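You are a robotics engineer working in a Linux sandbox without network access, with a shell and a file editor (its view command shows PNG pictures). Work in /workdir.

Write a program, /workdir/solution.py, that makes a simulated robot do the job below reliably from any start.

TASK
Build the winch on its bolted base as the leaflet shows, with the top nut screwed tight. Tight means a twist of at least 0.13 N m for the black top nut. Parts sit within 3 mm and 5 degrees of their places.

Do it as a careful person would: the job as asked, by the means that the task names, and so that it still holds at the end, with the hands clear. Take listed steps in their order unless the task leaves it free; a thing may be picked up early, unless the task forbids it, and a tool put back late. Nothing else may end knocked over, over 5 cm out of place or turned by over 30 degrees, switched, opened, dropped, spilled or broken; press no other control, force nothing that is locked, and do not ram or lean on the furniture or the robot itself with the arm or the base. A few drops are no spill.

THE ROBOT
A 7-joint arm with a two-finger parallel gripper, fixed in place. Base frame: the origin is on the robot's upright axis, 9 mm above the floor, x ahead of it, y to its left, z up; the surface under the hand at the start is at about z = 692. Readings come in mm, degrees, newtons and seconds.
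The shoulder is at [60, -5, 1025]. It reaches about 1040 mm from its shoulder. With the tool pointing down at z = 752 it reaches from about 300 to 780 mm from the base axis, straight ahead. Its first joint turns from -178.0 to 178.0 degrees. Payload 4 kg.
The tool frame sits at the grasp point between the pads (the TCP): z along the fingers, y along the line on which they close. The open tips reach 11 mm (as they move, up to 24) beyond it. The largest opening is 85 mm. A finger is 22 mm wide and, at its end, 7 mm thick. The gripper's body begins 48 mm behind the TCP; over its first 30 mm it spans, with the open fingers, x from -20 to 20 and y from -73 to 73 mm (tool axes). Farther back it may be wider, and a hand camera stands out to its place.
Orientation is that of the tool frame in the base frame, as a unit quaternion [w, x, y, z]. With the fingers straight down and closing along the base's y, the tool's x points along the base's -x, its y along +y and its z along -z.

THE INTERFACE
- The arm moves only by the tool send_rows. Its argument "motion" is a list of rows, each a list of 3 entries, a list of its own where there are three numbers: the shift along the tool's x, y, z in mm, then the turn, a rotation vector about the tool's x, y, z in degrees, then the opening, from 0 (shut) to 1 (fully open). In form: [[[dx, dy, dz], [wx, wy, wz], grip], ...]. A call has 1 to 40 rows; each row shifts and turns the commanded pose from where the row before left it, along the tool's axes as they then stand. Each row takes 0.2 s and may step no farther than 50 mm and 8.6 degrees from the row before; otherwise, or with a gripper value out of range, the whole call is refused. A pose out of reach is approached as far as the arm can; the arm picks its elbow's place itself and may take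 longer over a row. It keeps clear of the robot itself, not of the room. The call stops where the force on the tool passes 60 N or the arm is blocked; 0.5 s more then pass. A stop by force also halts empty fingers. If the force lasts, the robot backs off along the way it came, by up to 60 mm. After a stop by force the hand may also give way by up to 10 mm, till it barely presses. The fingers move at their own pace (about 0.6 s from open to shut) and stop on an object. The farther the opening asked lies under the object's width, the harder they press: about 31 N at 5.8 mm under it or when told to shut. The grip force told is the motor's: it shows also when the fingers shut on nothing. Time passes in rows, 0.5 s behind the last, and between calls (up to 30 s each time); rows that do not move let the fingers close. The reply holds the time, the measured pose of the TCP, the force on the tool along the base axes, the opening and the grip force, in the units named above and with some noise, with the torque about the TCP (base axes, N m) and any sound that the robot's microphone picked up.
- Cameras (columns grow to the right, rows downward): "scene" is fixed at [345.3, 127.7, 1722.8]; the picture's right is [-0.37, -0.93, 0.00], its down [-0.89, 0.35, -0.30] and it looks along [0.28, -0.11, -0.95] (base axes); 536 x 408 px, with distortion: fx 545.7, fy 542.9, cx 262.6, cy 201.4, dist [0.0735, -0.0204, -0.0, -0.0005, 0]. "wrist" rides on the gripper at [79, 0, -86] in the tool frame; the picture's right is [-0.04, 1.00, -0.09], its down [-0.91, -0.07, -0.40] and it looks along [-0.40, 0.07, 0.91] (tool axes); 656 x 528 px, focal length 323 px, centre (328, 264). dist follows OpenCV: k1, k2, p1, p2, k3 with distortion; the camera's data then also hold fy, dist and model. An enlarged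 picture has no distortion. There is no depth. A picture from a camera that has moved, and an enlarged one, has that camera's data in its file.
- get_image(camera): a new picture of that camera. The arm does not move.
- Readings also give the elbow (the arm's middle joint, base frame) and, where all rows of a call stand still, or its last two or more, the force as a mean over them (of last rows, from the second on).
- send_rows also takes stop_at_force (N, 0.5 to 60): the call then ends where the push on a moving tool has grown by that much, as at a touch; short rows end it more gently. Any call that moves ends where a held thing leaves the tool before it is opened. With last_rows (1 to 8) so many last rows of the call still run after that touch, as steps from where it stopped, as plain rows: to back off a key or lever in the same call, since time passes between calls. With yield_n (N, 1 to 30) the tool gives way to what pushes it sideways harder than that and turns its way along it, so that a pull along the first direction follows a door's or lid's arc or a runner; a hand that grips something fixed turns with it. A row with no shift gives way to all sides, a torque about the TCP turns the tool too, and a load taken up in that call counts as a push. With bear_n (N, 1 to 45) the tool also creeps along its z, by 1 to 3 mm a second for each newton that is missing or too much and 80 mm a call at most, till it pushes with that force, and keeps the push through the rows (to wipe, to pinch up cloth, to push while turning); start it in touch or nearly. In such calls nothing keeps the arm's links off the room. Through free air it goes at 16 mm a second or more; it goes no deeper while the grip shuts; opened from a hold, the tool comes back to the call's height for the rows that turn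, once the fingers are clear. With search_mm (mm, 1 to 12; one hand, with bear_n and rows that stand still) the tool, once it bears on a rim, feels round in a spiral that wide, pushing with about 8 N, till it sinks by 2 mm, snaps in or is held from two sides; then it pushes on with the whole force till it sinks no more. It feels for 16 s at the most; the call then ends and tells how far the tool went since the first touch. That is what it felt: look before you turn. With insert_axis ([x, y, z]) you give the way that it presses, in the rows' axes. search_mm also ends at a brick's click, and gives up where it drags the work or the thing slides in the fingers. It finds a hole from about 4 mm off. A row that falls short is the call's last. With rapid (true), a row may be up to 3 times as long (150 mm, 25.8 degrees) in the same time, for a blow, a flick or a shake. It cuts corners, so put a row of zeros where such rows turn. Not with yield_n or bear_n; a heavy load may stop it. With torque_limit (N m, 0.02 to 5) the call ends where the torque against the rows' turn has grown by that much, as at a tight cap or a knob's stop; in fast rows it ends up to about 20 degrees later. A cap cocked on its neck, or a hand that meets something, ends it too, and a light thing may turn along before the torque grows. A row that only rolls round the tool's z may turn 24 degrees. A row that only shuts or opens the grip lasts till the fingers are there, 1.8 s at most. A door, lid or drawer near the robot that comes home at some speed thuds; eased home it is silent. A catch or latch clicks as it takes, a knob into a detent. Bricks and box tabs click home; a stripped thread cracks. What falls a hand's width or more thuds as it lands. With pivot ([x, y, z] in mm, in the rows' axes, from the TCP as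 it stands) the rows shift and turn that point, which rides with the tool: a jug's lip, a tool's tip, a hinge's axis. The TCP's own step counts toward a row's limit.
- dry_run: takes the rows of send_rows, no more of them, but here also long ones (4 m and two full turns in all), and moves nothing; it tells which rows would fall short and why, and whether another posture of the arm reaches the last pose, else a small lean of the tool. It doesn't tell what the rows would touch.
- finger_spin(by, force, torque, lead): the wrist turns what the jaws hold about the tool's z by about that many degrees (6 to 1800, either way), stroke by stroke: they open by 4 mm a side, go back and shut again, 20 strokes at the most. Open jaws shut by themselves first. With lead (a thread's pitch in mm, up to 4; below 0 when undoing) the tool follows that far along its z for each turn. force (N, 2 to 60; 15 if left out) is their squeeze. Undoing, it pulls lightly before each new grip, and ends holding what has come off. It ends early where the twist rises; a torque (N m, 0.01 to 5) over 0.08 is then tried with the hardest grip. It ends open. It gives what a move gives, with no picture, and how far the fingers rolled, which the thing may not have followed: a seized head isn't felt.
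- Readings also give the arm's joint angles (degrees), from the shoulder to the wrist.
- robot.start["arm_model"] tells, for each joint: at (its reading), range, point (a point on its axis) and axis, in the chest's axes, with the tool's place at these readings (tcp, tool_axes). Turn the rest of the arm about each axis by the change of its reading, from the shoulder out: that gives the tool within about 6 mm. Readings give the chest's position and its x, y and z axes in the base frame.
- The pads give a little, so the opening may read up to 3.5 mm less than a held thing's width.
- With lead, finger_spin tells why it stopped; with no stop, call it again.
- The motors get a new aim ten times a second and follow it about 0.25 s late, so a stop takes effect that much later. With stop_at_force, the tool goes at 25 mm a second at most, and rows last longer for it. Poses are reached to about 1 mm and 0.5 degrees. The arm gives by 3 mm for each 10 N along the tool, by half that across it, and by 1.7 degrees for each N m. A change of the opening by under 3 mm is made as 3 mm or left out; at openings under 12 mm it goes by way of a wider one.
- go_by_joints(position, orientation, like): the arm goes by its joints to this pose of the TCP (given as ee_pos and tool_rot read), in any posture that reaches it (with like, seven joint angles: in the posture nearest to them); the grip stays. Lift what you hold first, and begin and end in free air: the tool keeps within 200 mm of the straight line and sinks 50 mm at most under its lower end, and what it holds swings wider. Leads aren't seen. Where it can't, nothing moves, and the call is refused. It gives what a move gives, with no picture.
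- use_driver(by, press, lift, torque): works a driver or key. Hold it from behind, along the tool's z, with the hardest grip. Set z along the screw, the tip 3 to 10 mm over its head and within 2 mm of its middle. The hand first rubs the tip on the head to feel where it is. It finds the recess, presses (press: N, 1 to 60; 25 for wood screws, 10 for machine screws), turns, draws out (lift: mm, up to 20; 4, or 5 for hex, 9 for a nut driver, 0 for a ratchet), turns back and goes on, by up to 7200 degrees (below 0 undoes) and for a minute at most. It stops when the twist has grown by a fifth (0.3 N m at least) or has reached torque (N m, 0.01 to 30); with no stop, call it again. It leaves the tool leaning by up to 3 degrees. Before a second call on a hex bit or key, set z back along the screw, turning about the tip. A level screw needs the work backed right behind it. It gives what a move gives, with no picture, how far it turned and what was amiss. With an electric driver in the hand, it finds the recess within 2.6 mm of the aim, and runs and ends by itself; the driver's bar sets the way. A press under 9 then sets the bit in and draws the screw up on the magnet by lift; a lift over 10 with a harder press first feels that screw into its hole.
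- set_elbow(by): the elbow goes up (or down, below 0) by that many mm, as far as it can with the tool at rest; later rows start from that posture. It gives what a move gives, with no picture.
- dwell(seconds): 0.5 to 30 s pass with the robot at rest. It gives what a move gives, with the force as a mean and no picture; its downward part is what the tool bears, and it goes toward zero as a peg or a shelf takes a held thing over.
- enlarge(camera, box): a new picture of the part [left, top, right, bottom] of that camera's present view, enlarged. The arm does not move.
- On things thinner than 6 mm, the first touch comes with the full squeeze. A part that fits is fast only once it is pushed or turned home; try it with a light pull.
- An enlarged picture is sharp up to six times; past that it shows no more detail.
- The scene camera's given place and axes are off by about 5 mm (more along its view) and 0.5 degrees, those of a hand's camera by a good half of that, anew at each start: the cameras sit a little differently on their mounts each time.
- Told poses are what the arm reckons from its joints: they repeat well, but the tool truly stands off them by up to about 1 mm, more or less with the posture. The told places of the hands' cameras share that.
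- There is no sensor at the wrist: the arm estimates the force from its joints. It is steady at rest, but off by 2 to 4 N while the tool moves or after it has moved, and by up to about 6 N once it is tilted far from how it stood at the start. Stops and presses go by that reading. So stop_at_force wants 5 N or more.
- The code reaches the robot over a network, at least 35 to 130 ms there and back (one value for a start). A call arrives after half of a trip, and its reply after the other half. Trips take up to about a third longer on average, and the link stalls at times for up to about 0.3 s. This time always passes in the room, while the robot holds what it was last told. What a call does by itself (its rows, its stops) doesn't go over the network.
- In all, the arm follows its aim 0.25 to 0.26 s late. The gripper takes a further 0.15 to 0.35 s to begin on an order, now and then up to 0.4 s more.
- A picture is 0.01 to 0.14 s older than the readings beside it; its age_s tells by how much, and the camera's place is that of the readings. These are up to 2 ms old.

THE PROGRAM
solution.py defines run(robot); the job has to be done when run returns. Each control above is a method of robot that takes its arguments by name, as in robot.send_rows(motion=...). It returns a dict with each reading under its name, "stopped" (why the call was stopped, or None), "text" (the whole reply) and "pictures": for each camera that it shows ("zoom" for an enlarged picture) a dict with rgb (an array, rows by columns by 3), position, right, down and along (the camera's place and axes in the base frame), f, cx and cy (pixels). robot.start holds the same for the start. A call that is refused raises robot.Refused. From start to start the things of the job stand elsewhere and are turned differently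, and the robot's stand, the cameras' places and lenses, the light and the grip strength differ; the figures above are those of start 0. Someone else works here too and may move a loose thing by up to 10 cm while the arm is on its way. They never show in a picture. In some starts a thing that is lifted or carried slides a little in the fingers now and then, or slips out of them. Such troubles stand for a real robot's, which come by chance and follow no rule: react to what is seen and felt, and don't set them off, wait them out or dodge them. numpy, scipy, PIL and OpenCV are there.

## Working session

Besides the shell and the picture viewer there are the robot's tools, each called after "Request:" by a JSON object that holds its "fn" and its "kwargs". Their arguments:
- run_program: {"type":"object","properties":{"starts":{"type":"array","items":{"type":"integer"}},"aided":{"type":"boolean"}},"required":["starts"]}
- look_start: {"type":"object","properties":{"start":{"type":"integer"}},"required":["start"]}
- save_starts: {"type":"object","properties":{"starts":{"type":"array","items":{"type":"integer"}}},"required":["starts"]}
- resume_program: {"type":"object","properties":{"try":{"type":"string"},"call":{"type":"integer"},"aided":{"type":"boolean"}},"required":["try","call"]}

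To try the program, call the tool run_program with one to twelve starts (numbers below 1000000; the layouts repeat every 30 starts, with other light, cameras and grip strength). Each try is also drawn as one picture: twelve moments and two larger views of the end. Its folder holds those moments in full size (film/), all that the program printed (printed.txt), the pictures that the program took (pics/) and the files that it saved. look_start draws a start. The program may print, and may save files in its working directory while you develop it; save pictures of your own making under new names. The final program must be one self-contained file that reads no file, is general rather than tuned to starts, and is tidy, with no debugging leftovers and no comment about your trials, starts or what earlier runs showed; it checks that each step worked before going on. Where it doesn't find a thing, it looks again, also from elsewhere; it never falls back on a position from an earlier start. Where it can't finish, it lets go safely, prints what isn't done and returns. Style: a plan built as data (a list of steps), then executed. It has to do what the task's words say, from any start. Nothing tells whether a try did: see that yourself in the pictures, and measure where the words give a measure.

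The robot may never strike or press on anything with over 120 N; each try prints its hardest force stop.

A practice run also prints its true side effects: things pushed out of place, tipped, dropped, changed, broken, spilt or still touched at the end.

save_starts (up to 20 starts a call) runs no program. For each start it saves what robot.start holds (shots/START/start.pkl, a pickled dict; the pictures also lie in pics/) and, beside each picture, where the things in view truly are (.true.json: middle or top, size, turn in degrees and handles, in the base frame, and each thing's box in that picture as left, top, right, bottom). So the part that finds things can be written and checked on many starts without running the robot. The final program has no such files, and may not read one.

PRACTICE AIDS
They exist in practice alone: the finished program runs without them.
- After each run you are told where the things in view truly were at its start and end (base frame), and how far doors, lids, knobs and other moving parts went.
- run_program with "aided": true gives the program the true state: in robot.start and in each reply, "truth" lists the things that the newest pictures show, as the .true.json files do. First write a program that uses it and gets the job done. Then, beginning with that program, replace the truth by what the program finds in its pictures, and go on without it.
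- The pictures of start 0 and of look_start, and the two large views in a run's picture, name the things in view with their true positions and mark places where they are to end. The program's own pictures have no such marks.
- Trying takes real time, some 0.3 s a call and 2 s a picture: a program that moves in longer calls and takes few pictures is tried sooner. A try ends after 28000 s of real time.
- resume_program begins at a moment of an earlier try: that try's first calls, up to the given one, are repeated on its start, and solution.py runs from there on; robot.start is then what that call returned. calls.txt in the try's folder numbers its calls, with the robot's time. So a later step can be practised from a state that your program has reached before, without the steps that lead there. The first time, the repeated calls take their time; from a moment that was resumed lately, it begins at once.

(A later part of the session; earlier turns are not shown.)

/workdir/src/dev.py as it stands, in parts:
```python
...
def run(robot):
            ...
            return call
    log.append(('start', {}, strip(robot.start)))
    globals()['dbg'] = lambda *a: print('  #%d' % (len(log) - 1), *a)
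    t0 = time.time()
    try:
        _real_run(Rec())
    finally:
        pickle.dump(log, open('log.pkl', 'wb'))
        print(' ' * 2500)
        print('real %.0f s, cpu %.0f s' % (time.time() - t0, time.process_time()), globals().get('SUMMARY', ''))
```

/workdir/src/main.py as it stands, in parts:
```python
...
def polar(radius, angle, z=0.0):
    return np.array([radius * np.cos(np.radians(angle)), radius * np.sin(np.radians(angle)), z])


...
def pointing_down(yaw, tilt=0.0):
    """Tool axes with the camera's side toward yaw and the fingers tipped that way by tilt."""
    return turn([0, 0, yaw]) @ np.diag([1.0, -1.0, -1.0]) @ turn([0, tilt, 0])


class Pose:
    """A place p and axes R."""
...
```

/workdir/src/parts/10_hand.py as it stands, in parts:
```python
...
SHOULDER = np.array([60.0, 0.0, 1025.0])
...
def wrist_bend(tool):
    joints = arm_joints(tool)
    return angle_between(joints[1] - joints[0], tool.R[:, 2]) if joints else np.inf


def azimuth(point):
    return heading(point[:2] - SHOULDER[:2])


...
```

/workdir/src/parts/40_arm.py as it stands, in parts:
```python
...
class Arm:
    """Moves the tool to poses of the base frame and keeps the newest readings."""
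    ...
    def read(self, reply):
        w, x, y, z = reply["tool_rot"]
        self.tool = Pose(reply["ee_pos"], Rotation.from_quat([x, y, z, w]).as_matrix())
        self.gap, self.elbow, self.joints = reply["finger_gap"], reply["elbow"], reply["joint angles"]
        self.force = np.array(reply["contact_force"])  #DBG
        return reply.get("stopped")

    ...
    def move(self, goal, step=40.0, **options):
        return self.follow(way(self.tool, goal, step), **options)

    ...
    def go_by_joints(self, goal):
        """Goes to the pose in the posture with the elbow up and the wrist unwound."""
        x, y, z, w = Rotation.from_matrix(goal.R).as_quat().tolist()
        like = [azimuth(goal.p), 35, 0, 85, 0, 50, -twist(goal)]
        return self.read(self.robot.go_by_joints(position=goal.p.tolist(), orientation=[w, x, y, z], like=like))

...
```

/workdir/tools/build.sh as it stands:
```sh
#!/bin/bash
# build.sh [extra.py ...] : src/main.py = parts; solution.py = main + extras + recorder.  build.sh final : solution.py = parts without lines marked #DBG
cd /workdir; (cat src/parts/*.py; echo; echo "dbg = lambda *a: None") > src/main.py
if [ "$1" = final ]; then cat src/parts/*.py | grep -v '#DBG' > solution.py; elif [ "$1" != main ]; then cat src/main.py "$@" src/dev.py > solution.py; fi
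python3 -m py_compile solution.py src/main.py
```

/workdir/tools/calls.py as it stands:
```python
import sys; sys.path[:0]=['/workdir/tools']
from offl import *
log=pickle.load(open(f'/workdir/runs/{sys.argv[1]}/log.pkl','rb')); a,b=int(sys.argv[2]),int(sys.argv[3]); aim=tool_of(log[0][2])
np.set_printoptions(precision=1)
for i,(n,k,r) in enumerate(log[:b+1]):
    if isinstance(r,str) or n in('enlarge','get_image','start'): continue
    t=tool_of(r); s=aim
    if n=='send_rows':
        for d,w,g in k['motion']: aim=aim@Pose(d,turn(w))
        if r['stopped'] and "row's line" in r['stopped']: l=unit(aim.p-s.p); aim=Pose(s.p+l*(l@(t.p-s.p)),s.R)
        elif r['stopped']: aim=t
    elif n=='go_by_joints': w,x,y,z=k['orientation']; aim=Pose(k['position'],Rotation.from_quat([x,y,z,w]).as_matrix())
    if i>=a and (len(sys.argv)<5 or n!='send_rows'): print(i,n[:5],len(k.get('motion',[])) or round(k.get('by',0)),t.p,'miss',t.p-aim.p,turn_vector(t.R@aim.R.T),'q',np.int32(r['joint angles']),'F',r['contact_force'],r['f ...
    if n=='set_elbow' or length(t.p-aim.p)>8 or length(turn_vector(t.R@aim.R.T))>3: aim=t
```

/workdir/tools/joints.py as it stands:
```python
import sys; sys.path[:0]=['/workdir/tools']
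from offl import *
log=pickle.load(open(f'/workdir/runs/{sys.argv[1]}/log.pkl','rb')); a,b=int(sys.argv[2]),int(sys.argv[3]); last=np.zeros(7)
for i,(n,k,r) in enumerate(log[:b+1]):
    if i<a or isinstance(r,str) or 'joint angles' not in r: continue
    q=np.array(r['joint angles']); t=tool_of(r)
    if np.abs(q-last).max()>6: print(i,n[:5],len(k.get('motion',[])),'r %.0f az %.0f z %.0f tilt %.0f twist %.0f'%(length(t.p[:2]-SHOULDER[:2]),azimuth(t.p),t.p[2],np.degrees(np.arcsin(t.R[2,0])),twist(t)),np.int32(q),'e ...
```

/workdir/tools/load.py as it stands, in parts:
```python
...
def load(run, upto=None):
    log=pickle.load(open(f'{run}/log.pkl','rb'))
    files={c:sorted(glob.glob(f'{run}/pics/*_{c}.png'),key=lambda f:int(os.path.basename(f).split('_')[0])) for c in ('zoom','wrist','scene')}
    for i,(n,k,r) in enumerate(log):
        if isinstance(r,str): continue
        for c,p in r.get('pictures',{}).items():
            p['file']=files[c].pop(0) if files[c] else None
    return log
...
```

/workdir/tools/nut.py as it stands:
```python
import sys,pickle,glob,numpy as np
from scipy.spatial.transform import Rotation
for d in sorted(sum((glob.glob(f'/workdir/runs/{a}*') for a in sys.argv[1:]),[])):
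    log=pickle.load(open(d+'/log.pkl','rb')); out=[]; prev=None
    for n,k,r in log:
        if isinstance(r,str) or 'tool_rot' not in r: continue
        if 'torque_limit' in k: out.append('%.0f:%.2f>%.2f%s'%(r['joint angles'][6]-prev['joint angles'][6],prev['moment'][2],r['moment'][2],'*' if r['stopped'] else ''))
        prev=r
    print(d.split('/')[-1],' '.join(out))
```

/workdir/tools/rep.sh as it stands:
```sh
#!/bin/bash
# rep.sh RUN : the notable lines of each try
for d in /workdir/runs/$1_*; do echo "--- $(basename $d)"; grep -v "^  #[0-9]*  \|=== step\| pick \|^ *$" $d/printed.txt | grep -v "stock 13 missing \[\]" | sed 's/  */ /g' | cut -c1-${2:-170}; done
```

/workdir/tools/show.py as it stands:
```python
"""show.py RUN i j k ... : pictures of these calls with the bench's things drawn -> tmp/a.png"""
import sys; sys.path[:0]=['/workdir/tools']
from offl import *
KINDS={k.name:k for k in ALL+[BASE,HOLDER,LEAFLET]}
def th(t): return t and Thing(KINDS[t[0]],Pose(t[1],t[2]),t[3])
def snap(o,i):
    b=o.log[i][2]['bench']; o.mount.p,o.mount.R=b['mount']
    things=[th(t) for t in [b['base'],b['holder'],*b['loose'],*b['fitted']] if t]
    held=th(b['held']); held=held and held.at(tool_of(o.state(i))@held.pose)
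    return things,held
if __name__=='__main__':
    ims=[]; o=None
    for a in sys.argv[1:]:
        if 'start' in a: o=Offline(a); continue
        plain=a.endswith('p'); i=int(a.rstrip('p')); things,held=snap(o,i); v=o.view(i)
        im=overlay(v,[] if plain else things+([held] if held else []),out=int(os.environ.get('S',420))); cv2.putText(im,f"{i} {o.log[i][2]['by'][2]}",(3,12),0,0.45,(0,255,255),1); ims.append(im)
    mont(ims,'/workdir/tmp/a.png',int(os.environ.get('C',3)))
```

Request:
{"fn": "run_program", "kwargs": {"starts": [4,6,7,8,10,11]}}

```text
start 4: the program crashed; ended at 599 s after 318 calls; force stops 0; side effects: wi drum is still touched; picture: runs/016_start4/film.png
truly, at the start (base frame, mm): brass gear middle [415.0, 138.0, 706.0], turned 80.0 degrees; brass gear middle [469.0, 13.0, 706.0], turned -78.0 degrees; white thrust washer middle [595.0, -7.0, 721.0], turned 115.0 degrees; roller bearing middle [843.0, 7.0, 708.0], turned -58.0 degrees; roller bearing middle [357.0, 298.0, 708.0], turned -6.0 degrees; blue spacer middle [421.0, 291.0, 705.0], turned 137.0 degrees; winch drum middle [667.0, 322.0, 728.0], turned -63.0 degrees; black lower jaw middle [705.0, -65.0, 707.0], turned -82.0 degrees; red stripper ring middle [734.0, -137.0, 705.0], turned 42.0 degrees; silver upper jaw middle [584.0, 409.0, 706.0], turned 95.0 degrees; feeder arm middle [494.0, -149.0, 705.0], turned -156.0 degrees; winch spindle middle [628.0, -230.0, 738.0], turned -123.0 degrees; black top nut middle [483.0, 192.0, 707.0], turned -79.0 degrees
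truly, at the end (base frame, mm): brass gear middle [594.0, 169.0, 724.0], turned 1.0 degrees; brass gear middle [611.0, 100.0, 724.0], turned 16.0 degrees; white thrust washer middle [603.0, 134.0, 733.0], turned 84.0 degrees; roller bearing middle [603.0, 134.0, 766.0], turned -89.0 degrees; roller bearing middle [603.0, 134.0, 742.0], turned -65.0 degrees; blue spacer middle [603.0, 134.0, 754.0], turned 107.0 degrees; winch drum middle [567.0, 125.0, 988.0], turned -78.0 degrees; black lower jaw middle [705.0, -65.0, 707.0], turned -82.0 degrees; red stripper ring middle [734.0, -137.0, 705.0], turned 42.0 degrees; silver upper jaw middle [584.0, 409.0, 706.0], turned 95.0 degrees; feeder arm middle [494.0, -149.0, 705.0], turned -156.0 degrees; winch spindle middle [628.0, -230.0, 738.0], turned -123.0 degrees; black top nut middle [483.0, 192.0, 707.0], turned -79.0 degrees; wooden parts holder middle [612.0, -81.0, 720.0], turned -77.0 degrees; winch leaflet middle [863.0, 254.0, 823.0], turned -78.0 degrees
le "solution.py", line 1089, in travel
    stopped = self.go(station) or self.arm.go_by_joints(station) or self.go(goal)
                                  ~~~~~~~~~~~~~~~~~~~~~^^^^^^^^^
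  File "solution.py", line 987, in go_by_joints
    return self.read(self.robot.go_by_joints(position=goal.p.tolist(), orientation=[w, x, y, z], like=like))
                     ~~~~~~~~~~~~~~~~~~~~~~~^^^^^^^^^^^^^^^^^^^^^^^^^^^^^^^^^^^^^^^^^^^^^^^^^^^^^^^^^^^^^^^
  File "solution.py", line 1666, in call
    r = getattr(robot, name)(**kw)
           ~~~~~~~~~~~~^^
Refused: it found no way there; nothing moved

During handling of the above exception, another exception occurred:

Traceback (most recent call last):
  File "solution.py", line 1682, in run
    _real_run(Rec())
    ~~~~~~~~~^^^^^^^
  File "solution.py", line 1639, in run
    fitter.withdraw()
    ~~~~~~~~~~~~~~~^^
  File "solution.py", line 1594, in withdraw
    self.put_aside()
    ~~~~~~~~~~~~~~^^
  File "solution.py", line 1492, in put_aside
    self.bench.loose.insert(0, self.let_go(self.set_down(poses, poses[0].p[2] + 5).gap))
                                           ~~~~~~~~~~~~~^^^^^^^^^^^^^^^^^^^^^^^^^^
  File "solution.py", line 1473, in set_down
    bench.travel(bench.in_plain_view(hold.tool.shifted(rise)))
    ~~~~~~~~~~~~^^^^^^^^^^^^^^^^^^^^^^^^^^^^^^^^^^^^^^^^^^^^^^
  File "solution.py", line 1089, in travel
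    stopped = self.go(station) or self.arm.go_by_joints(station) or self.go(goal)
                                  ~~~~~~~~~~~~~~~~~~~~~^^^^^^^^^
  File "solution.py", line 987, in go_by_joints
    return self.read(self.robot.go_by_joints(position=goal.p.tolist(), orientation=[w, x, y, z], like=like))
                     ~~~~~~~~~~~~~~~~~~~~~~~^^^^^^^^^^^^^^^^^^^^^^^^^^^^^^^^^^^^^^^^^^^^^^^^^^^^^^^^^^^^^^^
  File "solution.py", line 1666, in call
    r = getattr(robot, name)(**kw)
Refused: it found no way there; nothing moved

start 6: the program ran to its end; ended at 896 s after 467 calls; force stops 0; side effects: none; picture: runs/016_start6/film.png
truly, at the start (base frame, mm): brass gear middle [442.0, 192.0, 824.0], turned -67.0 degrees; brass gear middle [439.0, -86.0, 824.0], turned -129.0 degrees; white thrust washer middle [527.0, -148.0, 841.0], turned -100.0 degrees; roller bearing middle [507.0, 148.0, 826.0], turned -97.0 degrees; roller bearing middle [392.0, 255.0, 826.0], turned -156.0 degrees; blue spacer middle [465.0, 367.0, 823.0], turned -27.0 degrees; winch drum middle [641.0, 307.0, 849.0], turned 119.0 degrees; black lower jaw middle [692.0, -239.0, 825.0], turned 155.0 degrees; red stripper ring middle [523.0, 253.0, 822.0], turned -180.0 degrees; silver upper jaw middle [739.0, -71.0, 824.0], turned -64.0 degrees; feeder arm middle [569.0, -258.0, 823.0], turned -106.0 degrees; winch spindle middle [801.0, -247.0, 861.0], turned 65.0 degrees; black top nut middle [565.0, 439.0, 825.0], turned 167.0 degrees
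truly, at the end (base frame, mm): winch drum middle [586.0, 29.0, 872.0], turned 89.0 degrees; black lower jaw middle [586.0, 30.0, 912.0], turned 170.0 degrees; silver upper jaw middle [586.0, 29.0, 925.0], turned -64.0 degrees; feeder arm middle [588.0, 15.0, 925.0], turned -80.0 degrees; winch spindle middle [585.0, 30.0, 925.0], turned 80.0 degrees; black top nut middle [585.0, 30.0, 948.0], turned -106.0 degrees; winch leaflet middle [924.0, 95.0, 960.0], turned -79.0 degrees
                                                                                                                                                                                                                                                                                                                                                                                                                                                                                                                                                                                                                                                                                                                                                                                                                                                                                                                                                                                                                                                                                                                                                                                                                                                                                                                                                                                                                                                                                                                                                                                                                                                                                                                                                                                                                                                                                                                                                                                        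                                                                                                                                                                                                                                                                                                                                                                                                                                                                                                                                                                                    
real 742 s, cpu 104 s

start 7: the program ran to its end; ended at 882 s after 483 calls; force stops 0; side effects: none; picture: runs/016_start7/film.png
truly, at the start (base frame, mm): brass gear middle [682.0, -282.0, 751.0], turned -40.0 degrees; brass gear middle [577.0, -293.0, 751.0], turned -43.0 degrees; white thrust washer middle [509.0, -124.0, 768.0], turned 60.0 degrees; roller bearing middle [620.0, 199.0, 753.0], turned -40.0 degrees; roller bearing middle [505.0, 233.0, 753.0], turned 72.0 degrees; blue spacer middle [720.0, 95.0, 750.0], turned 140.0 degrees; winch drum middle [598.0, 448.0, 776.0], turned 171.0 degrees; black lower jaw middle [653.0, 278.0, 753.0], turned -56.0 degrees; red stripper ring middle [619.0, -120.0, 750.0], turned 5.0 degrees; silver upper jaw middle [382.0, 52.0, 751.0], turned -109.0 degrees; feeder arm middle [388.0, -75.0, 750.0], turned -89.0 degrees; winch spindle middle [672.0, -87.0, 788.0], turned 7.0 degrees; black top nut middle [497.0, 179.0, 752.0], turned -81.0 degrees
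truly, at the end (base frame, mm): winch drum middle [568.0, 43.0, 799.0], turned 127.0 degrees; black lower jaw middle [567.0, 42.0, 838.0], turned -86.0 degrees; silver upper jaw middle [567.0, 42.0, 852.0], turned -124.0 degrees; feeder arm middle [567.0, 30.0, 852.0], turned -87.0 degrees; winch spindle middle [567.0, 43.0, 851.0], turned 21.0 degrees; black top nut middle [567.0, 42.0, 874.0], turned 120.0 degrees; winch leaflet middle [874.0, 48.0, 897.0], turned -89.0 degrees; wooden parts holder middle [490.0, -204.0, 767.0], turned -103.0 degrees
                                                                                                                                                                                                                                                                                                                                                                                                                                                                                                                                                                                                                                                                                                                                                                                                                                                                                                                                                                                                                                                                                                                                                                                                                                                                                                                                                                                                                                                                                                                                                                                                                                                                                                                                                                                                                                                                                                             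                                                                                                                                                                                                                                                                                                                                                                                                                                                                                                                                                                                                                                                               
real 784 s, cpu 125 s

start 8: the program ran to its end; ended at 862 s after 460 calls; force stops 0; side effects: none; picture: runs/016_start8/film.png
truly, at the start (base frame, mm): brass gear middle [574.0, 358.0, 778.0], turned 27.0 degrees; brass gear middle [574.0, 249.0, 778.0], turned -97.0 degrees; white thrust washer middle [482.0, -34.0, 794.0], turned -64.0 degrees; roller bearing middle [672.0, 282.0, 780.0], turned -39.0 degrees; roller bearing middle [494.0, 73.0, 780.0], turned 4.0 degrees; blue spacer middle [779.0, 110.0, 777.0], turned 5.0 degrees; winch drum middle [682.0, 406.0, 802.0], turned 7.0 degrees; black lower jaw middle [467.0, 228.0, 779.0], turned 3.0 degrees; red stripper ring middle [786.0, 216.0, 776.0], turned -137.0 degrees; silver upper jaw middle [720.0, -109.0, 778.0], turned 39.0 degrees; feeder arm middle [625.0, 35.0, 782.0], turned 133.0 degrees; winch spindle middle [553.0, -171.0, 825.0], turned 49.0 degrees; black top nut middle [396.0, 453.0, 778.0], turned 49.0 degrees; bottle cap middle [329.0, 302.0, 973.0], turned 78.0 degrees; vinegar bottle middle [329.0, 302.0, 875.0], turned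 78.0 degrees; wooden parts holder middle [516.0, -117.0, 793.0], turned -68.0 degrees
truly, at the end (base frame, mm): winch drum middle [643.0, 142.0, 824.0], turned -8.0 degrees; black lower jaw middle [643.0, 141.0, 861.0], turned -12.0 degrees; silver upper jaw middle [643.0, 141.0, 875.0], turned 69.0 degrees; feeder arm middle [646.0, 126.0, 875.0], turned -80.0 degrees; winch spindle middle [644.0, 141.0, 874.0], turned 79.0 degrees; black top nut middle [643.0, 141.0, 896.0], turned 134.0 degrees; wooden parts holder middle [516.0, -117.0, 793.0], turned -68.0 degrees; bottle cap middle [329.0, 302.0, 973.0], turned 78.0 degrees; vinegar bottle middle [329.0, 302.0, 875.0], turned 78.0 degrees; winch leaflet middle [977.0, 200.0, 906.0], turned -80.0 degrees
                                                                                                                                                                                                                                                                                                                                                                                                                                                                                                                                                                                                                                                                                                                                                                                                                                                                                                                                                                                                                                                                                                                                                                                                                                                                                                                                                                                                                                                                                                                                                                                                                                                                                   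                                                                                                                                                                                                                                                                                                                                                                                                                                                                                                                                                                                                                                                                                                                                                                                                                                                                                         
real 757 s, cpu 120 s

start 10: the program ran to its end; ended at 971 s after 524 calls; force stops 0; side effects: none; picture: runs/016_start10/film.png
truly, at the start (base frame, mm): brass gear middle [568.0, 196.0, 739.0], turned 163.0 degrees; brass gear middle [683.0, -66.0, 739.0], turned 93.0 degrees; white thrust washer middle [499.0, -207.0, 753.0], turned -84.0 degrees; roller bearing middle [515.0, 211.0, 741.0], turned 165.0 degrees; roller bearing middle [506.0, 108.0, 741.0], turned -170.0 degrees; blue spacer middle [727.0, 165.0, 738.0], turned 51.0 degrees; winch drum middle [647.0, 76.0, 760.0], turned -110.0 degrees; black lower jaw middle [291.0, -218.0, 740.0], turned 106.0 degrees; red stripper ring middle [694.0, -139.0, 737.0], turned -92.0 degrees; silver upper jaw middle [668.0, -240.0, 739.0], turned -103.0 degrees; feeder arm middle [558.0, -430.0, 738.0], turned 103.0 degrees; winch spindle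 middle [579.0, -257.0, 770.0], turned -169.0 degrees; black top nut middle [340.0, 96.0, 739.0], turned 15.0 degrees; bottle cap middle [405.0, -7.0, 917.0], turned -21.0 degrees; vinegar bottle middle [405.0, -7.0, 828.0], turned -21.0 degrees; wooden parts holder middle [474.0, -287.0, 752.0], turned -108.0 degrees
truly, at the end (base frame, mm): winch drum middle [575.0, -78.0, 780.0], turned -125.0 degrees; black lower jaw middle [575.0, -79.0, 814.0], turned 132.0 degrees; silver upper jaw middle [575.0, -79.0, 826.0], turned -103.0 degrees; feeder arm middle [573.0, -93.0, 826.0], turned -98.0 degrees; winch spindle middle [575.0, -79.0, 825.0], turned -154.0 degrees; black top nut middle [575.0, -79.0, 845.0], turned -29.0 degrees; bottle cap middle [405.0, -7.0, 917.0], turned -21.0 degrees; vinegar bottle middle [405.0, -7.0, 828.0], turned -21.0 degrees; winch leaflet middle [870.0, -133.0, 867.0], turned -95.0 degrees; wooden parts holder middle [474.0, -287.0, 752.0], turned -108.0 degrees
                                                                                                                                                                                                                                                                                                                                                                                                                                                                                                                                                                                                                                                                                                                                                                                                                                                                                                                                                                                                                                                                                                                                                                                                                                                                                                                                                                                                                                  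                                                                                                                                                                                                                                                                                                                                                                                                                                                                                                                                                                                                                                                                                                                                                                                                                                                                                                                                                                                                                                                                                                                                          
real 884 s, cpu 142 s

start 11: the program ran to its end; ended at 946 s after 512 calls; force stops 0; side effects: none; picture: runs/016_start11/film.png
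truly, at the start (base frame, mm): brass gear middle [497.0, 277.0, 797.0], turned -166.0 degrees; brass gear middle [303.0, 313.0, 797.0], turned -23.0 degrees; white thrust washer middle [445.0, -76.0, 814.0], turned -85.0 degrees; roller bearing middle [533.0, 342.0, 799.0], turned 145.0 degrees; roller bearing middle [336.0, 175.0, 799.0], turned -2.0 degrees; blue spacer middle [757.0, -43.0, 796.0], turned 144.0 degrees; winch drum middle [692.0, 325.0, 823.0], turned -103.0 degrees; black lower jaw middle [458.0, 453.0, 798.0], turned -63.0 degrees; red stripper ring middle [633.0, -36.0, 795.0], turned -75.0 degrees; silver upper jaw middle [708.0, -161.0, 797.0], turned -156.0 degrees; feeder arm middle [531.0, 186.0, 802.0], turned 84.0 degrees; winch spindle middle [493.0, 51.0, 835.0], turned -28.0 degrees; black top nut middle [423.0, 188.0, 797.0], turned 178.0 degrees
truly, at the end (base frame, mm): winch drum middle [611.0, 127.0, 847.0], turned -118.0 degrees; black lower jaw middle [611.0, 127.0, 888.0], turned -93.0 degrees; red stripper ring middle [611.0, 126.0, 890.0], turned -61.0 degrees; silver upper jaw middle [611.0, 127.0, 903.0], turned -126.0 degrees; feeder arm middle [611.0, 111.0, 903.0], turned -88.0 degrees; winch spindle middle [611.0, 126.0, 902.0], turned -13.0 degrees; black top nut middle [611.0, 126.0, 926.0], turned -139.0 degrees; winch leaflet middle [921.0, 143.0, 929.0], turned -87.0 degrees
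                                                                                                                                                                                                                                                                                                                                                                                                                                                                                                                                                                                                                                                                                                                                                                                                                                                                                                                                                                                                                                                                                                                                                                                                                                                                                                                                                                                                                                                                                                                                                                                                                                                                                                                                                                                                                                                                                                                                                                                                                                                                                                                                                                                                                                                                                                                                                                                                                                                                                                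                                                                            
real 851 s, cpu 142 s
```

```bash
cd /workdir && export OMP_NUM_THREADS=1 OPENBLAS_NUM_THREADS=1
sed -i "s/print(' ' \* 2500)/print('\\\\n' * 60)/" src/dev.py; tools/rep.sh 016; python3 tools/nut.py 016; python3 tools/joints.py 016_start4 190 240
```

```text
--- 016_start10
 #60 base [574.8 -78.9 733.1] [1.048 1.048 0.96 ] yaw -97.4
put a gear on the left pin: the brass gear isn't in the fingers
The winch is built and its top nut is tight.
real 884 s, cpu 142 s 
--- 016_start11
 #56 base [611.1 125.6 789.4] [1.113 1.113 1.171] yaw -87.0
 #61 park feeder arm
put on the lower bearing: the hand didn't arrive: there is no clear way
put on the spacer: the blue spacer has moved
 #244 stock 9 missing []
The winch is built and its top nut is tight.
real 851 s, cpu 142 s 
--- 016_start4
 #59 base [602.4 134.1 700.5] [0.963 0.963 0.962] yaw -76.4
 #59 stock 12 missing ['brass gear']
 #92 stock 12 missing ['brass gear']
 #265 unwind [35.2, 40.1, 30.4, 133.9, -158.3, 44.3, 151.9]
 #268 unwound [39.1, 41.6, 36.6, 134.3, -153.8, 46.2, 146.0]
 #276 unwind [2.4, 33.0, -30.7, 106.4, -139.6, -32.5, 135.0]
 #279 unwound [4.3, 32.2, -27.6, 107.2, -141.1, -30.3, 136.3]
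 #282 unwind [-22.6, 35.6, -39.5, 106.1, -140.4, -32.2, 154.4]
 #285 unwound [-25.6, 37.2, -44.4, 106.8, -134.1, -32.8, 149.3]
 #288 unwind [-0.5, 50.9, -40.0, 80.1, -137.9, -44.7, 157.6]
 #291 unwound [-3.2, 52.9, -46.4, 80.5, -130.3, -46.5, 152.9]
 #294 unwind [19.1, 47.7, -29.3, 80.7, -143.4, -42.3, 146.6]
 #297 unwound [20.2, 47.6, -28.0, 80.6, -143.5, -42.1, 146.3]
 #302 unwind [21.6, 69.1, -22.6, 39.1, -158.3, -74.6, 174.3]
 #305 unwound [16.6, 72.2, -44.2, 39.7, -136.8, -77.7, 166.1]
 #313 unwind [-10.9, 51.9, -50.9, 75.4, -139.9, -70.9, 153.6]
 #315 REFUSED go_by_joints it found no way there; nothing moved
put on the drum: it found no way there; nothing moved
 #316 unwind [12.4, 57.9, -49.9, 90.1, -129.1, -56.6, 146.8]
 #318 REFUSED go_by_joints it found no way there; nothing moved
real 544 s, cpu 88 s 
Traceback (most recent call last):
 File "solution.py", line 1635, in run
 step.action(fitter, *step.arguments)
 ~~~~~~~~~~~^^^^^^^^^^^^^^^^^^^^^^^^^
 File "solution.py", line 1540, in mount
 hold = self.set_down(targets, mouth)
 File "solution.py", line 1473, in set_down
 bench.travel(bench.in_plain_view(hold.tool.shifted(rise)))
 ~~~~~~~~~~~~^^^^^^^^^^^^^^^^^^^^^^^^^^^^^^^^^^^^^^^^^^^^^^
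 File "solution.py", line 1089, in travel
 stopped = self.go(station) or self.arm.go_by_joints(station) or self.go(goal)
 ~~~~~~~~~~~~~~~~~~~~~^^^^^^^^^
 File "solution.py", line 987, in go_by_joints
 return self.read(self.robot.go_by_joints(position=goal.p.tolist(), orientation=[w, x, y, z], like=like))
 ~~~~~~~~~~~~~~~~~~~~~~~^^^^^^^^^^^^^^^^^^^^^^^^^^^^^^^^^^^^^^^^^^^^^^^^^^^^^^^^^^^^^^^
 File "solution.py", line 1666, in call
 r = getattr(robot, name)(**kw)
Refused: it found no way there; nothing moved
During handling of the above exception, another exception occurred:
Traceback (most recent call last):
 File "solution.py", line 1682, in run
 _real_run(Rec())
 ~~~~~~~~~^^^^^^^
 File "solution.py", line 1639, in run
 fitter.withdraw()
 ~~~~~~~~~~~~~~~^^
 File "solution.py", line 1594, in withdraw
 self.put_aside()
 ~~~~~~~~~~~~~~^^
 File "solution.py", line 1492, in put_aside
 self.bench.loose.insert(0, self.let_go(self.set_down(poses, poses[0].p[2] + 5).gap))
 ~~~~~~~~~~~~~^^^^^^^^^^^^^^^^^^^^^^^^^^
 File "solution.py", line 1473, in set_down
 bench.travel(bench.in_plain_view(hold.tool.shifted(rise)))
 ~~~~~~~~~~~~^^^^^^^^^^^^^^^^^^^^^^^^^^^^^^^^^^^^^^^^^^^^^^
 File "solution.py", line 1089, in travel
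 stopped = self.go(station) or self.arm.go_by_joints(station) or self.go(goal)
 ~~~~~~~~~~~~~~~~~~~~~^^^^^^^^^
 File "solution.py", line 987, in go_by_joints
 return self.read(self.robot.go_by_joints(position=goal.p.tolist(), orientation=[w, x, y, z], like=like))
 ~~~~~~~~~~~~~~~~~~~~~~~^^^^^^^^^^^^^^^^^^^^^^^^^^^^^^^^^^^^^^^^^^^^^^^^^^^^^^^^^^^^^^^
 File "solution.py", line 1666, in call
 r = getattr(robot, name)(**kw)
Refused: it found no way there; nothing moved
--- 016_start6
 #55 base [585.9 30. 816.7] [1.089 1.089 1.122] yaw -79.0
 #136 unwind [49.9, 20.4, -4.9, 139.1, 108.4, 24.3, -143.1]
 #139 unwound [33.1, 22.3, -25.7, 138.4, 103.8, 31.7, -137.5]
 #310 park feeder arm
The winch is built and its top nut is tight.
real 742 s, cpu 104 s 
--- 016_start7
 #58 base [566.5 42.6 745.6] [1.039 1.039 1.104] yaw -88.9
 #72 ['stopped in row 25: the held thing left the tool; the commanded pose is now the measured one']
put a gear on the left pin: the hand didn't arrive: stopped in row 25: the held thing left the tool; the commanded pose is now the measured one
 #111 stock 12 missing []
The winch is built and its top nut is tight.
real 784 s, cpu 125 s 
--- 016_start8
 #55 base [643.6 139.7 770.3] [1.147 1.147 1.077] yaw -80.2
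 #234 moved []
 #267 stock 6 missing []
The winch is built and its top nut is tight.
real 757 s, cpu 120 s 
016_start10 -82:-0.10>-0.14 -36:-0.35>-0.13* -79:-0.23>-0.26 -4:-0.26>-0.27 -32:-0.28>-0.18* -80:-0.12>-0.29 -4:-0.29>-0.33 -32:-0.38>-0.10* -36:-0.32>-0.12* -80:-0.14>-0.16 -4:-0.16>-0.09 -162:-0.22>-0.25 -8:-0.25>-0.30 -160:-0.25>-0.13 -9:-0.13>0.02 -6:-0.40>-0.34* -79:-0.14>-0.15 -4:-0.15>-0.19 -8:-0.33>0.03* -15:-0.20>-0.08*
016_start11 -94:0.14>0.11 -170:0.15>0.01 -9:0.01>0.09 -169:0.09>0.05 -9:0.05>0.10 -169:0.11>0.34 -8:0.34>-0.13 -169:0.07>0.20 -9:0.20>0.27 -102:0.05>0.08* -3:0.03>0.05*
016_start4 
016_start6 -87:0.07>0.02 -170:-0.08>-0.03 -9:-0.03>0.05 -170:0.00>-0.01 -9:-0.01>-0.01 -169:-0.13>-0.09 -9:-0.09>-0.06 -170:-0.13>0.04 -9:0.04>0.00 -169:-0.01>0.07 -9:0.07>0.23 -170:0.03>0.06 -8:0.06>0.10 -12:0.06>-0.10* -3:0.04>0.00*
016_start7 -103:0.11>0.21 -203:0.09>0.02 -11:0.02>0.06 -199:-0.03>0.04 -9:0.04>0.01 -194:0.06>0.03 -9:0.03>0.13 -191:0.11>-0.02 -12:-0.02>0.05 -194:0.07>0.19 -10:0.19>0.01 -137:0.03>0.00* -3:0.09>0.08*
016_start8 -94:0.03>0.09 -171:0.03>-0.10 -9:-0.10>-0.02 -171:0.06>0.01 -9:0.01>0.00 -143:-0.06>0.11* -85:-0.08>0.10 -4:0.10>0.17 -155:-0.06>-0.01* -5:0.02>0.09*
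191 send_ 3 r 553 az 14 z 841 tilt 35 twist -44 [  39   39   12  106   55   27 -108] elbow z 1350
193 send_ 32 r 554 az 14 z 752 tilt 35 twist -44 [  46   52   23  107   64   14 -126] elbow z 1281
196 send_ 19 r 515 az 22 z 833 tilt 18 twist -8 [  5  36 -25 108  43  25 -47] elbow z 1366
197 set_e 0 r 515 az 22 z 833 tilt 18 twist -8 [  9  35 -19 109  36  23 -41] elbow z 1371
199 send_ 11 r 516 az 6 z 833 tilt 18 twist 8 [-13  36 -25 108  32  23 -20] elbow z 1366
200 set_e 0 r 516 az 6 z 834 tilt 18 twist 8 [-10  35 -21 108  25  21 -13] elbow z 1370
202 send_ 14 r 380 az 34 z 811 tilt 18 twist 11 [ 22  26 -11 134  33   1 -19] elbow z 1401
204 send_ 10 r 379 az 56 z 813 tilt 18 twist -10 [ 65  25   8 135  20   2 -33] elbow z 1404
208 send_ 16 r 411 az 44 z 755 tilt 35 twist 30 [ 27  45   4 139  48 -40   1] elbow z 1322
215 send_ 17 r 548 az 14 z 852 tilt 35 twist 1 [ 20  31  10 120  41  -9 -41] elbow z 1381
219 send_ 30 r 548 az 14 z 764 tilt 35 twist 1 [ 27  46  19 121  31 -25 -35] elbow z 1316
222 send_ 12 r 517 az 22 z 847 tilt 18 twist -8 [ 11  33 -17 108  31  25 -37] elbow z 1378
224 send_ 10 r 516 az 6 z 847 tilt 18 twist 8 [-13  34 -25 107  28  24 -15] elbow z 1373
225 set_e 0 r 516 az 6 z 848 tilt 18 twist 8 [ -8  33 -17 108  17  22  -6] elbow z 1379
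227 send_ 12 r 424 az 29 z 806 tilt 18 twist 9 [ 17  30 -11 127  23   5 -11] elbow z 1388
229 send_ 10 r 421 az 48 z 807 tilt 18 twist -9 [ 54  29   4 128  15   5 -26] elbow z 1392
233 send_ 10 r 456 az 39 z 755 tilt 35 twist 6 [ 41  45   9 138  17 -40  -9] elbow z 1320
240 send_ 16 r 551 az 14 z 851 tilt 35 twist 1 [ 16  32   3 119  22  -7 -21] elbow z 1381
```

```bash
cd /workdir && export OMP_NUM_THREADS=1 OPENBLAS_NUM_THREADS=1 && sed -n 5,16p runs/016_start10/printed.txt | cut -c1-150; echo; grep -n -B7 -A8 "no clear way" runs/016_start11/printed.txt | cut -c1-150;  grep -B3 -A4 "has moved" runs/016_start11/printed.txt | cut -c1-150; echo; sed -n 1,20p runs/016_start4/printed.txt | cut -c1-150; python3 tools/joints.py 016_start4 262 280; python3 - <<EOF
import pickle
log=pickle.load(open('/workdir/runs/016_start4/log.pkl','rb'))
for i in (267,278): print(log[i][1], log[i][2]['text'][:400])
EOF
```

```text
  #60 === step 1 put a gear on the left pin attempt 0
  #65   fit brass gear [0.94 0.94 0.94 0.94] 0 [568.1, 196.0, 732.7] lean 0.0
  #65 pick brass gear cost 1.2 tilt 12 twist 6 spare 14
  #70   before [-0.11 -0.08  0.  ] support 0.91
put a gear on the left pin: the brass gear isn't in the fingers
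  #74 === step 1 put a gear on the left pin attempt 1
  #78   fit brass gear [0.23 0.23 0.23 0.25] 0 [579.6, -40.4, 749.8] lean 0.0
  #111 stock 13 missing []
  #116   fit brass gear [0.95 0.95 0.96 0.96] 0 [683.3, -65.7, 733.5] lean 0.0
  #116 pick brass gear cost 1.8 tilt -12 twist 1 spare 14
  #121   before [ 0.46 -0.12  0.  ] support 0.96
  #126   fit brass gear [0.9 0.9 0.9 0.9] 0 [579.5, -39.7, 774.3] lean 0.2

36-  #149   held [-0.  -0.3 -0.3] [-0.  0.  0.]
37-  #152   lower [-0.4 -0.  -0.5] [0.5 1.3 2.2] gap -1.3 
38-  #159   fit hrust washer [0.71 0.71 0.74 0.74] 0 [611.2, 125.4, 827.3] lean 0.0
39-  #159   seat [0.2 0.1 0.2] lean 0.0 yaw 0.0
40-  #159 === step 4 put on the lower bearing attempt 0
41-  #164   fit ller bearing [0.9  0.9  0.92 0.92] 0 [336.2, 173.9, 790.2] lean 0.0
42-  #164 pick roller bearing cost 2.1 tilt 35 twist 59 spare 14
43:put on the lower bearing: the hand didn't arrive: there is no clear way
44-  #167 === step 4 put on the lower bearing attempt 1
45-  #172   fit ller bearing [0.89 0.89 0.9  0.9 ] 0 [336.0, 174.0, 790.1] lean 0.0
46-  #172 pick roller bearing cost 2.7 tilt 35 twist 59 spare 14
47-  #177   before [-0.07  0.06  0.  ] support 1.00
48-  #183   fit ller bearing [0.9  0.88 0.85 0.84] 0 [611.8, 125.9, 935.1] lean 0.2
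49-  #183   held [ 0.  -0.2 -1. ] [ 0. -0.  0.]
50-  #186   lower [-0.  -0.3 -0.4] [-4.9  1.2  5.1] gap -0.2 
51-  #193   fit ller bearing [0.79 0.79 0.77 0.77] 0 [611.4, 125.1, 831.6] lean 0.0
  #198   fit blue spacer [0.94 0.94 0.94 0.94] 0 [756.8, -44.2, 789.5] lean 0.0
  #198 pick blue spacer cost 1.4 tilt 35 twist 4 spare 14
  #203   before [0.43 0.8  0.  ] support 0.00
put on the spacer: the blue spacer has moved
  #205 === step 5 put on the spacer attempt 1
  #211   fit blue spacer [0. 0. 0. 0.] 0 [757.9, -44.4, 790.3] lean 0.0
  #244 stock 9 missing []
  #249   fit blue spacer [0.88 0.88 0.88 0.88] 0 [680.1, -65.1, 790.5] lean 0.0

  #0 === step 0 find the base and the parts attempt 0
  #33 stock 13 missing []
  #59 base [602.4 134.1 700.5] [0.963 0.963 0.962] yaw -76.4
  #59 stock 12 missing ['brass gear']
  #92 stock 12 missing ['brass gear']
  #123 stock 13 missing []
  #123 === step 1 put a gear on the left pin attempt 0
  #128   fit brass gear [0.98 0.98 0.99 0.99] 0 [414.8, 137.8, 700.7] lean 0.0
  #128 pick brass gear cost 1.4 tilt 12 twist -2 spare 14
  #133   before [ 0.1  -0.11  0.  ] support 0.94
  #138   fit brass gear [0.76 0.76 0.74 0.75] 0 [593.9, 168.1, 756.6] lean 0.1
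  #138   held [0.1 0.1 0.3] [0.  0.  0.1]
  #141   lower [-0.1  0.2  0. ] [0.7 0.9 3.4] gap -0.1 
  #147   fit brass gear [0.87 0.87 0.89 0.88] 0 [593.4, 168.6, 718.4] lean 0.0
  #147   seat [ 0.2 -0.6 -0.5] lean 0.0 yaw -6.1
  #147 === step 2 put a gear on the right pin attempt 0
  #152   fit brass gear [0.95 0.95 0.95 0.95] 0 [468.7, 12.6, 700.2] lean 0.0
  #152 pick brass gear cost 1.5 tilt 12 twist -6 spare 14
  #157   before [-0.12  0.15  0.  ] support 0.93
  #163   fit brass gear [0.74 0.74 0.74 0.74] 0 [610.8, 99.9, 756.7] lean 0.1
262 send_ 8 r 773 az -0 z 728 tilt 50 twist 45 [-21  74 -12  60 -60  38 112] elbow z 1139
265 send_ 27 r 545 az 14 z 851 tilt 50 twist 2 [  35   40   30  133 -158   44  151] elbow z 1345
266 send_ 10 r 500 az 14 z 1010 tilt 45 twist -0 [  -3    7  -18  125 -127   -3  127] elbow z 1442
267 go_by 0 r 500 az 14 z 1010 tilt 46 twist -0 [   9    7   -5  126 -135   -1  135] elbow z 1442
268 send_ 10 r 543 az 14 z 851 tilt 50 twist 1 [  39   41   36  134 -153   46  146] elbow z 1337
269 set_e 0 r 543 az 14 z 851 tilt 50 twist 1 [  29   38   22  133 -162   42  159] elbow z 1353
273 send_ 23 r 544 az 14 z 786 tilt 50 twist 2 [  39   55   37  134 -159   59  144] elbow z 1259
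276 send_ 13 r 516 az 22 z 871 tilt 18 twist -8 [   2   33  -30  106 -139  -32  135] elbow z 1379
277 send_ 10 r 500 az 14 z 1011 tilt 45 twist 0 [  -6    8  -22  125 -129   -3  130] elbow z 1442
278 go_by 0 r 500 az 14 z 1010 tilt 46 twist 0 [   8    7   -5  126 -124   -1  124] elbow z 1442
279 send_ 10 r 517 az 22 z 870 tilt 19 twist -8 [   4   32  -27  107 -141  -30  136] elbow z 1382
280 set_e 0 r 517 az 22 z 870 tilt 19 twist -8 [   9   30  -20  107 -148  -28  142] elbow z 1387
{'position': [545.3916177968961, 119.97907056029426, 1010.1909535540194], 'orientation': [-0.04625308684360589, 0.9171065131339609, 0.11166482955945391, 0.37987795588078566], 'like': [13.884069831804814, 35, 0, 85, 0, 50, -0.0]} t: 458.2
ee_pos: [544.8, 120.4, 1010.2]
tool_rot: [-0.046, 0.915, 0.111, 0.384]
contact_force: [1.4, 1.4, 1.2]
moment: [-0.1, 0.37, -0.16]
finger_gap: 30.8
finger_force: 94.5
joint angles: [9.0, 7.0, -5.6, 126.4, -135.3, -1.5, 135.4]
elbow: [111.0, 3.0, 1441.9]
chest position: [0.2, -0.0, 1024.6]
chest axes: [[1.0, 0.0, 0.0], [0.0, 1.0, 0.0], [0.0, 0.0, 1.0]]
{'position': [545.3916177968961, 119.97907056029426, 1010.1909535540194], 'orientation': [-0.04625308684360589, 0.9171065131339609, 0.11166482955945391, 0.37987795588078566], 'like': [13.884069831804814, 35, 0, 85, 0, 50, -0.0]} t: 488.7
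ee_pos: [545.3, 120.0, 1010.0]
tool_rot: [-0.045, 0.915, 0.111, 0.386]
contact_force: [0.9, 0.1, 3.2]
moment: [-0.09, 0.36, -0.04]
finger_gap: 46.5
finger_force: 0.0
joint angles: [8.8, 7.1, -5.7, 126.5, -124.0, -1.4, 124.1]
elbow: [110.9, 3.1, 1442.1]
chest position: [0.2, -0.0, 1024.6]
chest axes: [[1.0, 0.0, 0.0], [0.0, 1.0, 0.0], [0.0, 0.0, 1.0]]
```

```bash
cd /workdir && cat > tmp/x1.py <<'EOF'

def run(robot):
    arm = Arm(robot); top = arm.tool.p[2]; az = azimuth(arm.tool.p)
    st = lambda r, tilt, dz=0: Pose(polar(r, az, top + dz) + SHOULDER * [1, 1, 0], pointing_down(az, tilt))
    def gbj(goal, like):
        x, y, z, w = Rotation.from_matrix(goal.R).as_quat().tolist()
        try:
            r = robot.go_by_joints(position=goal.p.tolist(), orientation=[w, x, y, z], like=like); arm.read(r)
            return '%s t%.0f' % (np.int32(arm.joints), r['t'])
        except robot.Refused as e: return str(e)
    for r, t1, t2 in ((500, 30, 30), (500, 15, 15), (500, 0, 0), (500, 45, 20), (500, 45, 0), (500, 30, 0)):
        arm.move(st(500, 45))
        if abs(arm.joints[4]) < 100: print('wind', gbj(st(500, 25), [az - 10, 20, -30, 105, -140, -32, 135]))
        arm.move(st(r, t1))
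        print(r, t1, t2, 'bend %.0f' % wrist_bend(st(r, t2)), np.int32(arm.joints), '->', gbj(st(r, t2), [az, 35, 0, 85, 0, 50, 0]))
EOF
tools/build.sh tmp/x1.py; export OMP_NUM_THREADS=1 OPENBLAS_NUM_THREADS=1; W=40 python3 tools/calls.py 016_start10 69 74;  python3 tools/show.py 016_start10 70 71p 2>&1 | tail -1; python3 tools/show.py 016_start10 70
```

```text
69 send_ 3 [563.4 193.7 781. ] miss [-0.2 -0.2  0.2] [0.2 0.3 0. ] q [ 23  42   5 100 -11  25  17] F [0.4, -0.9, 0.2] 49.3  
71 send_ 8 [563.6 194.5 759.4] miss [-0.2  0.7  0.2] [-0.2  0.2 -0. ] q [ 23  45   4 100 -11  22  17] F [0.0, 0.0, -0.1] 49.3  
72 send_ 1 [564.  194.  759.6] miss [0.2 0.2 0.4] [-0.3  0.  -0.1] q [ 23  45   5 100 -11  22  17] F [0.4, -0.5, -0.9] 25.9  
73 send_ 1 [564.  194.  759.6] miss [0.2 0.2 0.4] [-0.3  0.  -0.1] q [ 23  45   5 100 -11  22  17] F [0.4, -0.5, -0.9] 32.4  
74 send_ 17 [ 563.5  191.6 1043.3] miss [-0.1 -0.8 -0.2] [-0.3  0.  -0.1] q [27 23 11 79 -6 66 11] F [0.4, 0.0, -0.5] 32.0  
KeyError: 'bench'
```

Request:
{"fn": "run_program", "kwargs": {"starts": [4,3], "aided": true}}

```text
start 4: the program ran to its end; ended at 140 s after 24 calls; force stops 0; side effects: none; picture: runs/017_start4/film.png
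truly, at the start (base frame, mm): brass gear middle [415.0, 138.0, 706.0], turned 80.0 degrees; brass gear middle [469.0, 13.0, 706.0], turned -78.0 degrees; white thrust washer middle [595.0, -7.0, 721.0], turned 115.0 degrees; roller bearing middle [843.0, 7.0, 708.0], turned -58.0 degrees; roller bearing middle [357.0, 298.0, 708.0], turned -6.0 degrees; blue spacer middle [421.0, 291.0, 705.0], turned 137.0 degrees; winch drum middle [667.0, 322.0, 728.0], turned -63.0 degrees; black lower jaw middle [705.0, -65.0, 707.0], turned -82.0 degrees; red stripper ring middle [734.0, -137.0, 705.0], turned 42.0 degrees; silver upper jaw middle [584.0, 409.0, 706.0], turned 95.0 degrees; feeder arm middle [494.0, -149.0, 705.0], turned -156.0 degrees; winch spindle middle [628.0, -230.0, 738.0], turned -123.0 degrees; black top nut middle [483.0, 192.0, 707.0], turned -79.0 degrees
truly, at the end (base frame, mm): brass gear middle [415.0, 138.0, 706.0], turned 80.0 degrees; brass gear middle [469.0, 13.0, 706.0], turned -78.0 degrees; white thrust washer middle [595.0, -7.0, 721.0], turned 115.0 degrees; roller bearing middle [843.0, 7.0, 708.0], turned -58.0 degrees; roller bearing middle [357.0, 298.0, 708.0], turned -6.0 degrees; blue spacer middle [421.0, 291.0, 705.0], turned 137.0 degrees; winch drum middle [667.0, 322.0, 728.0], turned -63.0 degrees; black lower jaw middle [705.0, -65.0, 707.0], turned -82.0 degrees; red stripper ring middle [734.0, -137.0, 705.0], turned 42.0 degrees; silver upper jaw middle [584.0, 409.0, 706.0], turned 95.0 degrees; feeder arm middle [494.0, -149.0, 705.0], turned -156.0 degrees; winch spindle middle [628.0, -230.0, 738.0], turned -123.0 degrees; black top nut middle [483.0, 192.0, 707.0], turned -79.0 degrees
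wind [   0   26  -74   99 -138  -52  144] t15
500 30 30 bend 35 [  -3   23  -75  105 -136  -45  142] -> [ 45   8  -7 106   1  35  -1] t26
wind [   0   26  -74   99 -139  -52  145] t37
500 15 15 bend 59 [   9   32  -70   88 -141  -68  148] -> [ 42  16 -12  89   4  58  -3] t48
wind [   0   26  -74   99 -138  -53  144] t60
500 0 0 bend 81 [  20   40  -66   70 -143  -90  152] -> [52 26  0 72  0 80  0] t76
wind [   1   26  -74   99 -138  -53  144] t87
500 45 20 bend 51 [ -12   15  -76  121 -112  -19  117] -> [46 13 -7 95  2 51 -2] t96
wind [   0   27  -75   99 -137  -53  144] t108
500 45 0 bend 81 [ -10   14  -73  120 -116  -19  120] -> [50 26 -3 72  1 80  0] t117
wind [   0   27  -74   99 -138  -53  144] t128
500 30 0 bend 81 [  -3   24  -76  105 -135  -45  141] -> [50 26 -2 72  0 81  0] t140





























































real 49 s, cpu 0 s

start 3: the program ran to its end; ended at 165 s after 24 calls; force stops 0; side effects: none; picture: runs/017_start3/film.png
truly, at the start (base frame, mm): brass gear middle [487.0, 166.0, 852.0], turned -122.0 degrees; brass gear middle [379.0, 56.0, 852.0], turned 27.0 degrees; white thrust washer middle [456.0, -159.0, 868.0], turned -114.0 degrees; roller bearing middle [623.0, -270.0, 854.0], turned 19.0 degrees; roller bearing middle [555.0, 110.0, 854.0], turned 85.0 degrees; blue spacer middle [432.0, 409.0, 851.0], turned -14.0 degrees; winch drum middle [728.0, 181.0, 876.0], turned -21.0 degrees; black lower jaw middle [534.0, -271.0, 853.0], turned -106.0 degrees; red stripper ring middle [721.0, 349.0, 851.0], turned -126.0 degrees; silver upper jaw middle [715.0, -14.0, 852.0], turned -27.0 degrees; feeder arm middle [366.0, -176.0, 851.0], turned -95.0 degrees; winch spindle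 middle [439.0, -88.0, 887.0], turned -131.0 degrees; black top nut middle [383.0, -38.0, 853.0], turned 165.0 degrees; wooden parts holder middle [431.0, -245.0, 867.0], turned -106.0 degrees
truly, at the end (base frame, mm): brass gear middle [487.0, 166.0, 852.0], turned -122.0 degrees; brass gear middle [379.0, 56.0, 852.0], turned 27.0 degrees; white thrust washer middle [456.0, -159.0, 868.0], turned -114.0 degrees; roller bearing middle [623.0, -270.0, 854.0], turned 19.0 degrees; roller bearing middle [555.0, 110.0, 854.0], turned 85.0 degrees; blue spacer middle [432.0, 409.0, 851.0], turned -14.0 degrees; winch drum middle [728.0, 181.0, 876.0], turned -21.0 degrees; black lower jaw middle [534.0, -271.0, 853.0], turned -106.0 degrees; red stripper ring middle [721.0, 349.0, 851.0], turned -126.0 degrees; silver upper jaw middle [715.0, -14.0, 852.0], turned -27.0 degrees; feeder arm middle [366.0, -176.0, 851.0], turned -95.0 degrees; winch spindle middle [439.0, -88.0, 887.0], turned -131.0 degrees; black top nut middle [383.0, -38.0, 853.0], turned 165.0 degrees; wooden parts holder middle [431.0, -245.0, 867.0], turned -106.0 degrees; winch leaflet middle [881.0, -109.0, 990.0], turned -102.0 degrees
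wind [ -69   19  -70   88 -152  -61  157] t16
500 30 30 bend 49 [ -77   17  -76   94 -151  -53  156] -> [-41   6 -25  95   4  49  -3] t27
wind [ -69   19  -70   88 -152  -61  157] t38
500 15 15 bend 72 [ -60   28  -72   77 -145  -79  153] -> [-18  14   0  78   0  71   0] t52
wind [ -69   19  -70   88 -152  -61  157] t65
500 0 0 bend 94 [ -45   37  -62   58 -147 -100  157] -> [-18  26   0  59   0  94   0] t90
wind [ -69   19  -69   88 -152  -61  157] t102
500 45 20 bend 64 [-102   12  -95  110 -143  -29  148] -> [-36  12 -23  83   6  64  -5] t114
wind [ -69   19  -69   89 -153  -60  157] t130
500 45 0 bend 94 [-101   12  -94  110 -144  -29  148] -> [-19  26  -2  59   1  94   0] t141
wind [ -69   18  -69   89 -152  -61  157] t153
500 30 0 bend 94 [ -77   17  -76   94 -151  -54  156] -> [-19  26  -2  59   1  94   0] t165





























































real 60 s, cpu 0 s
```

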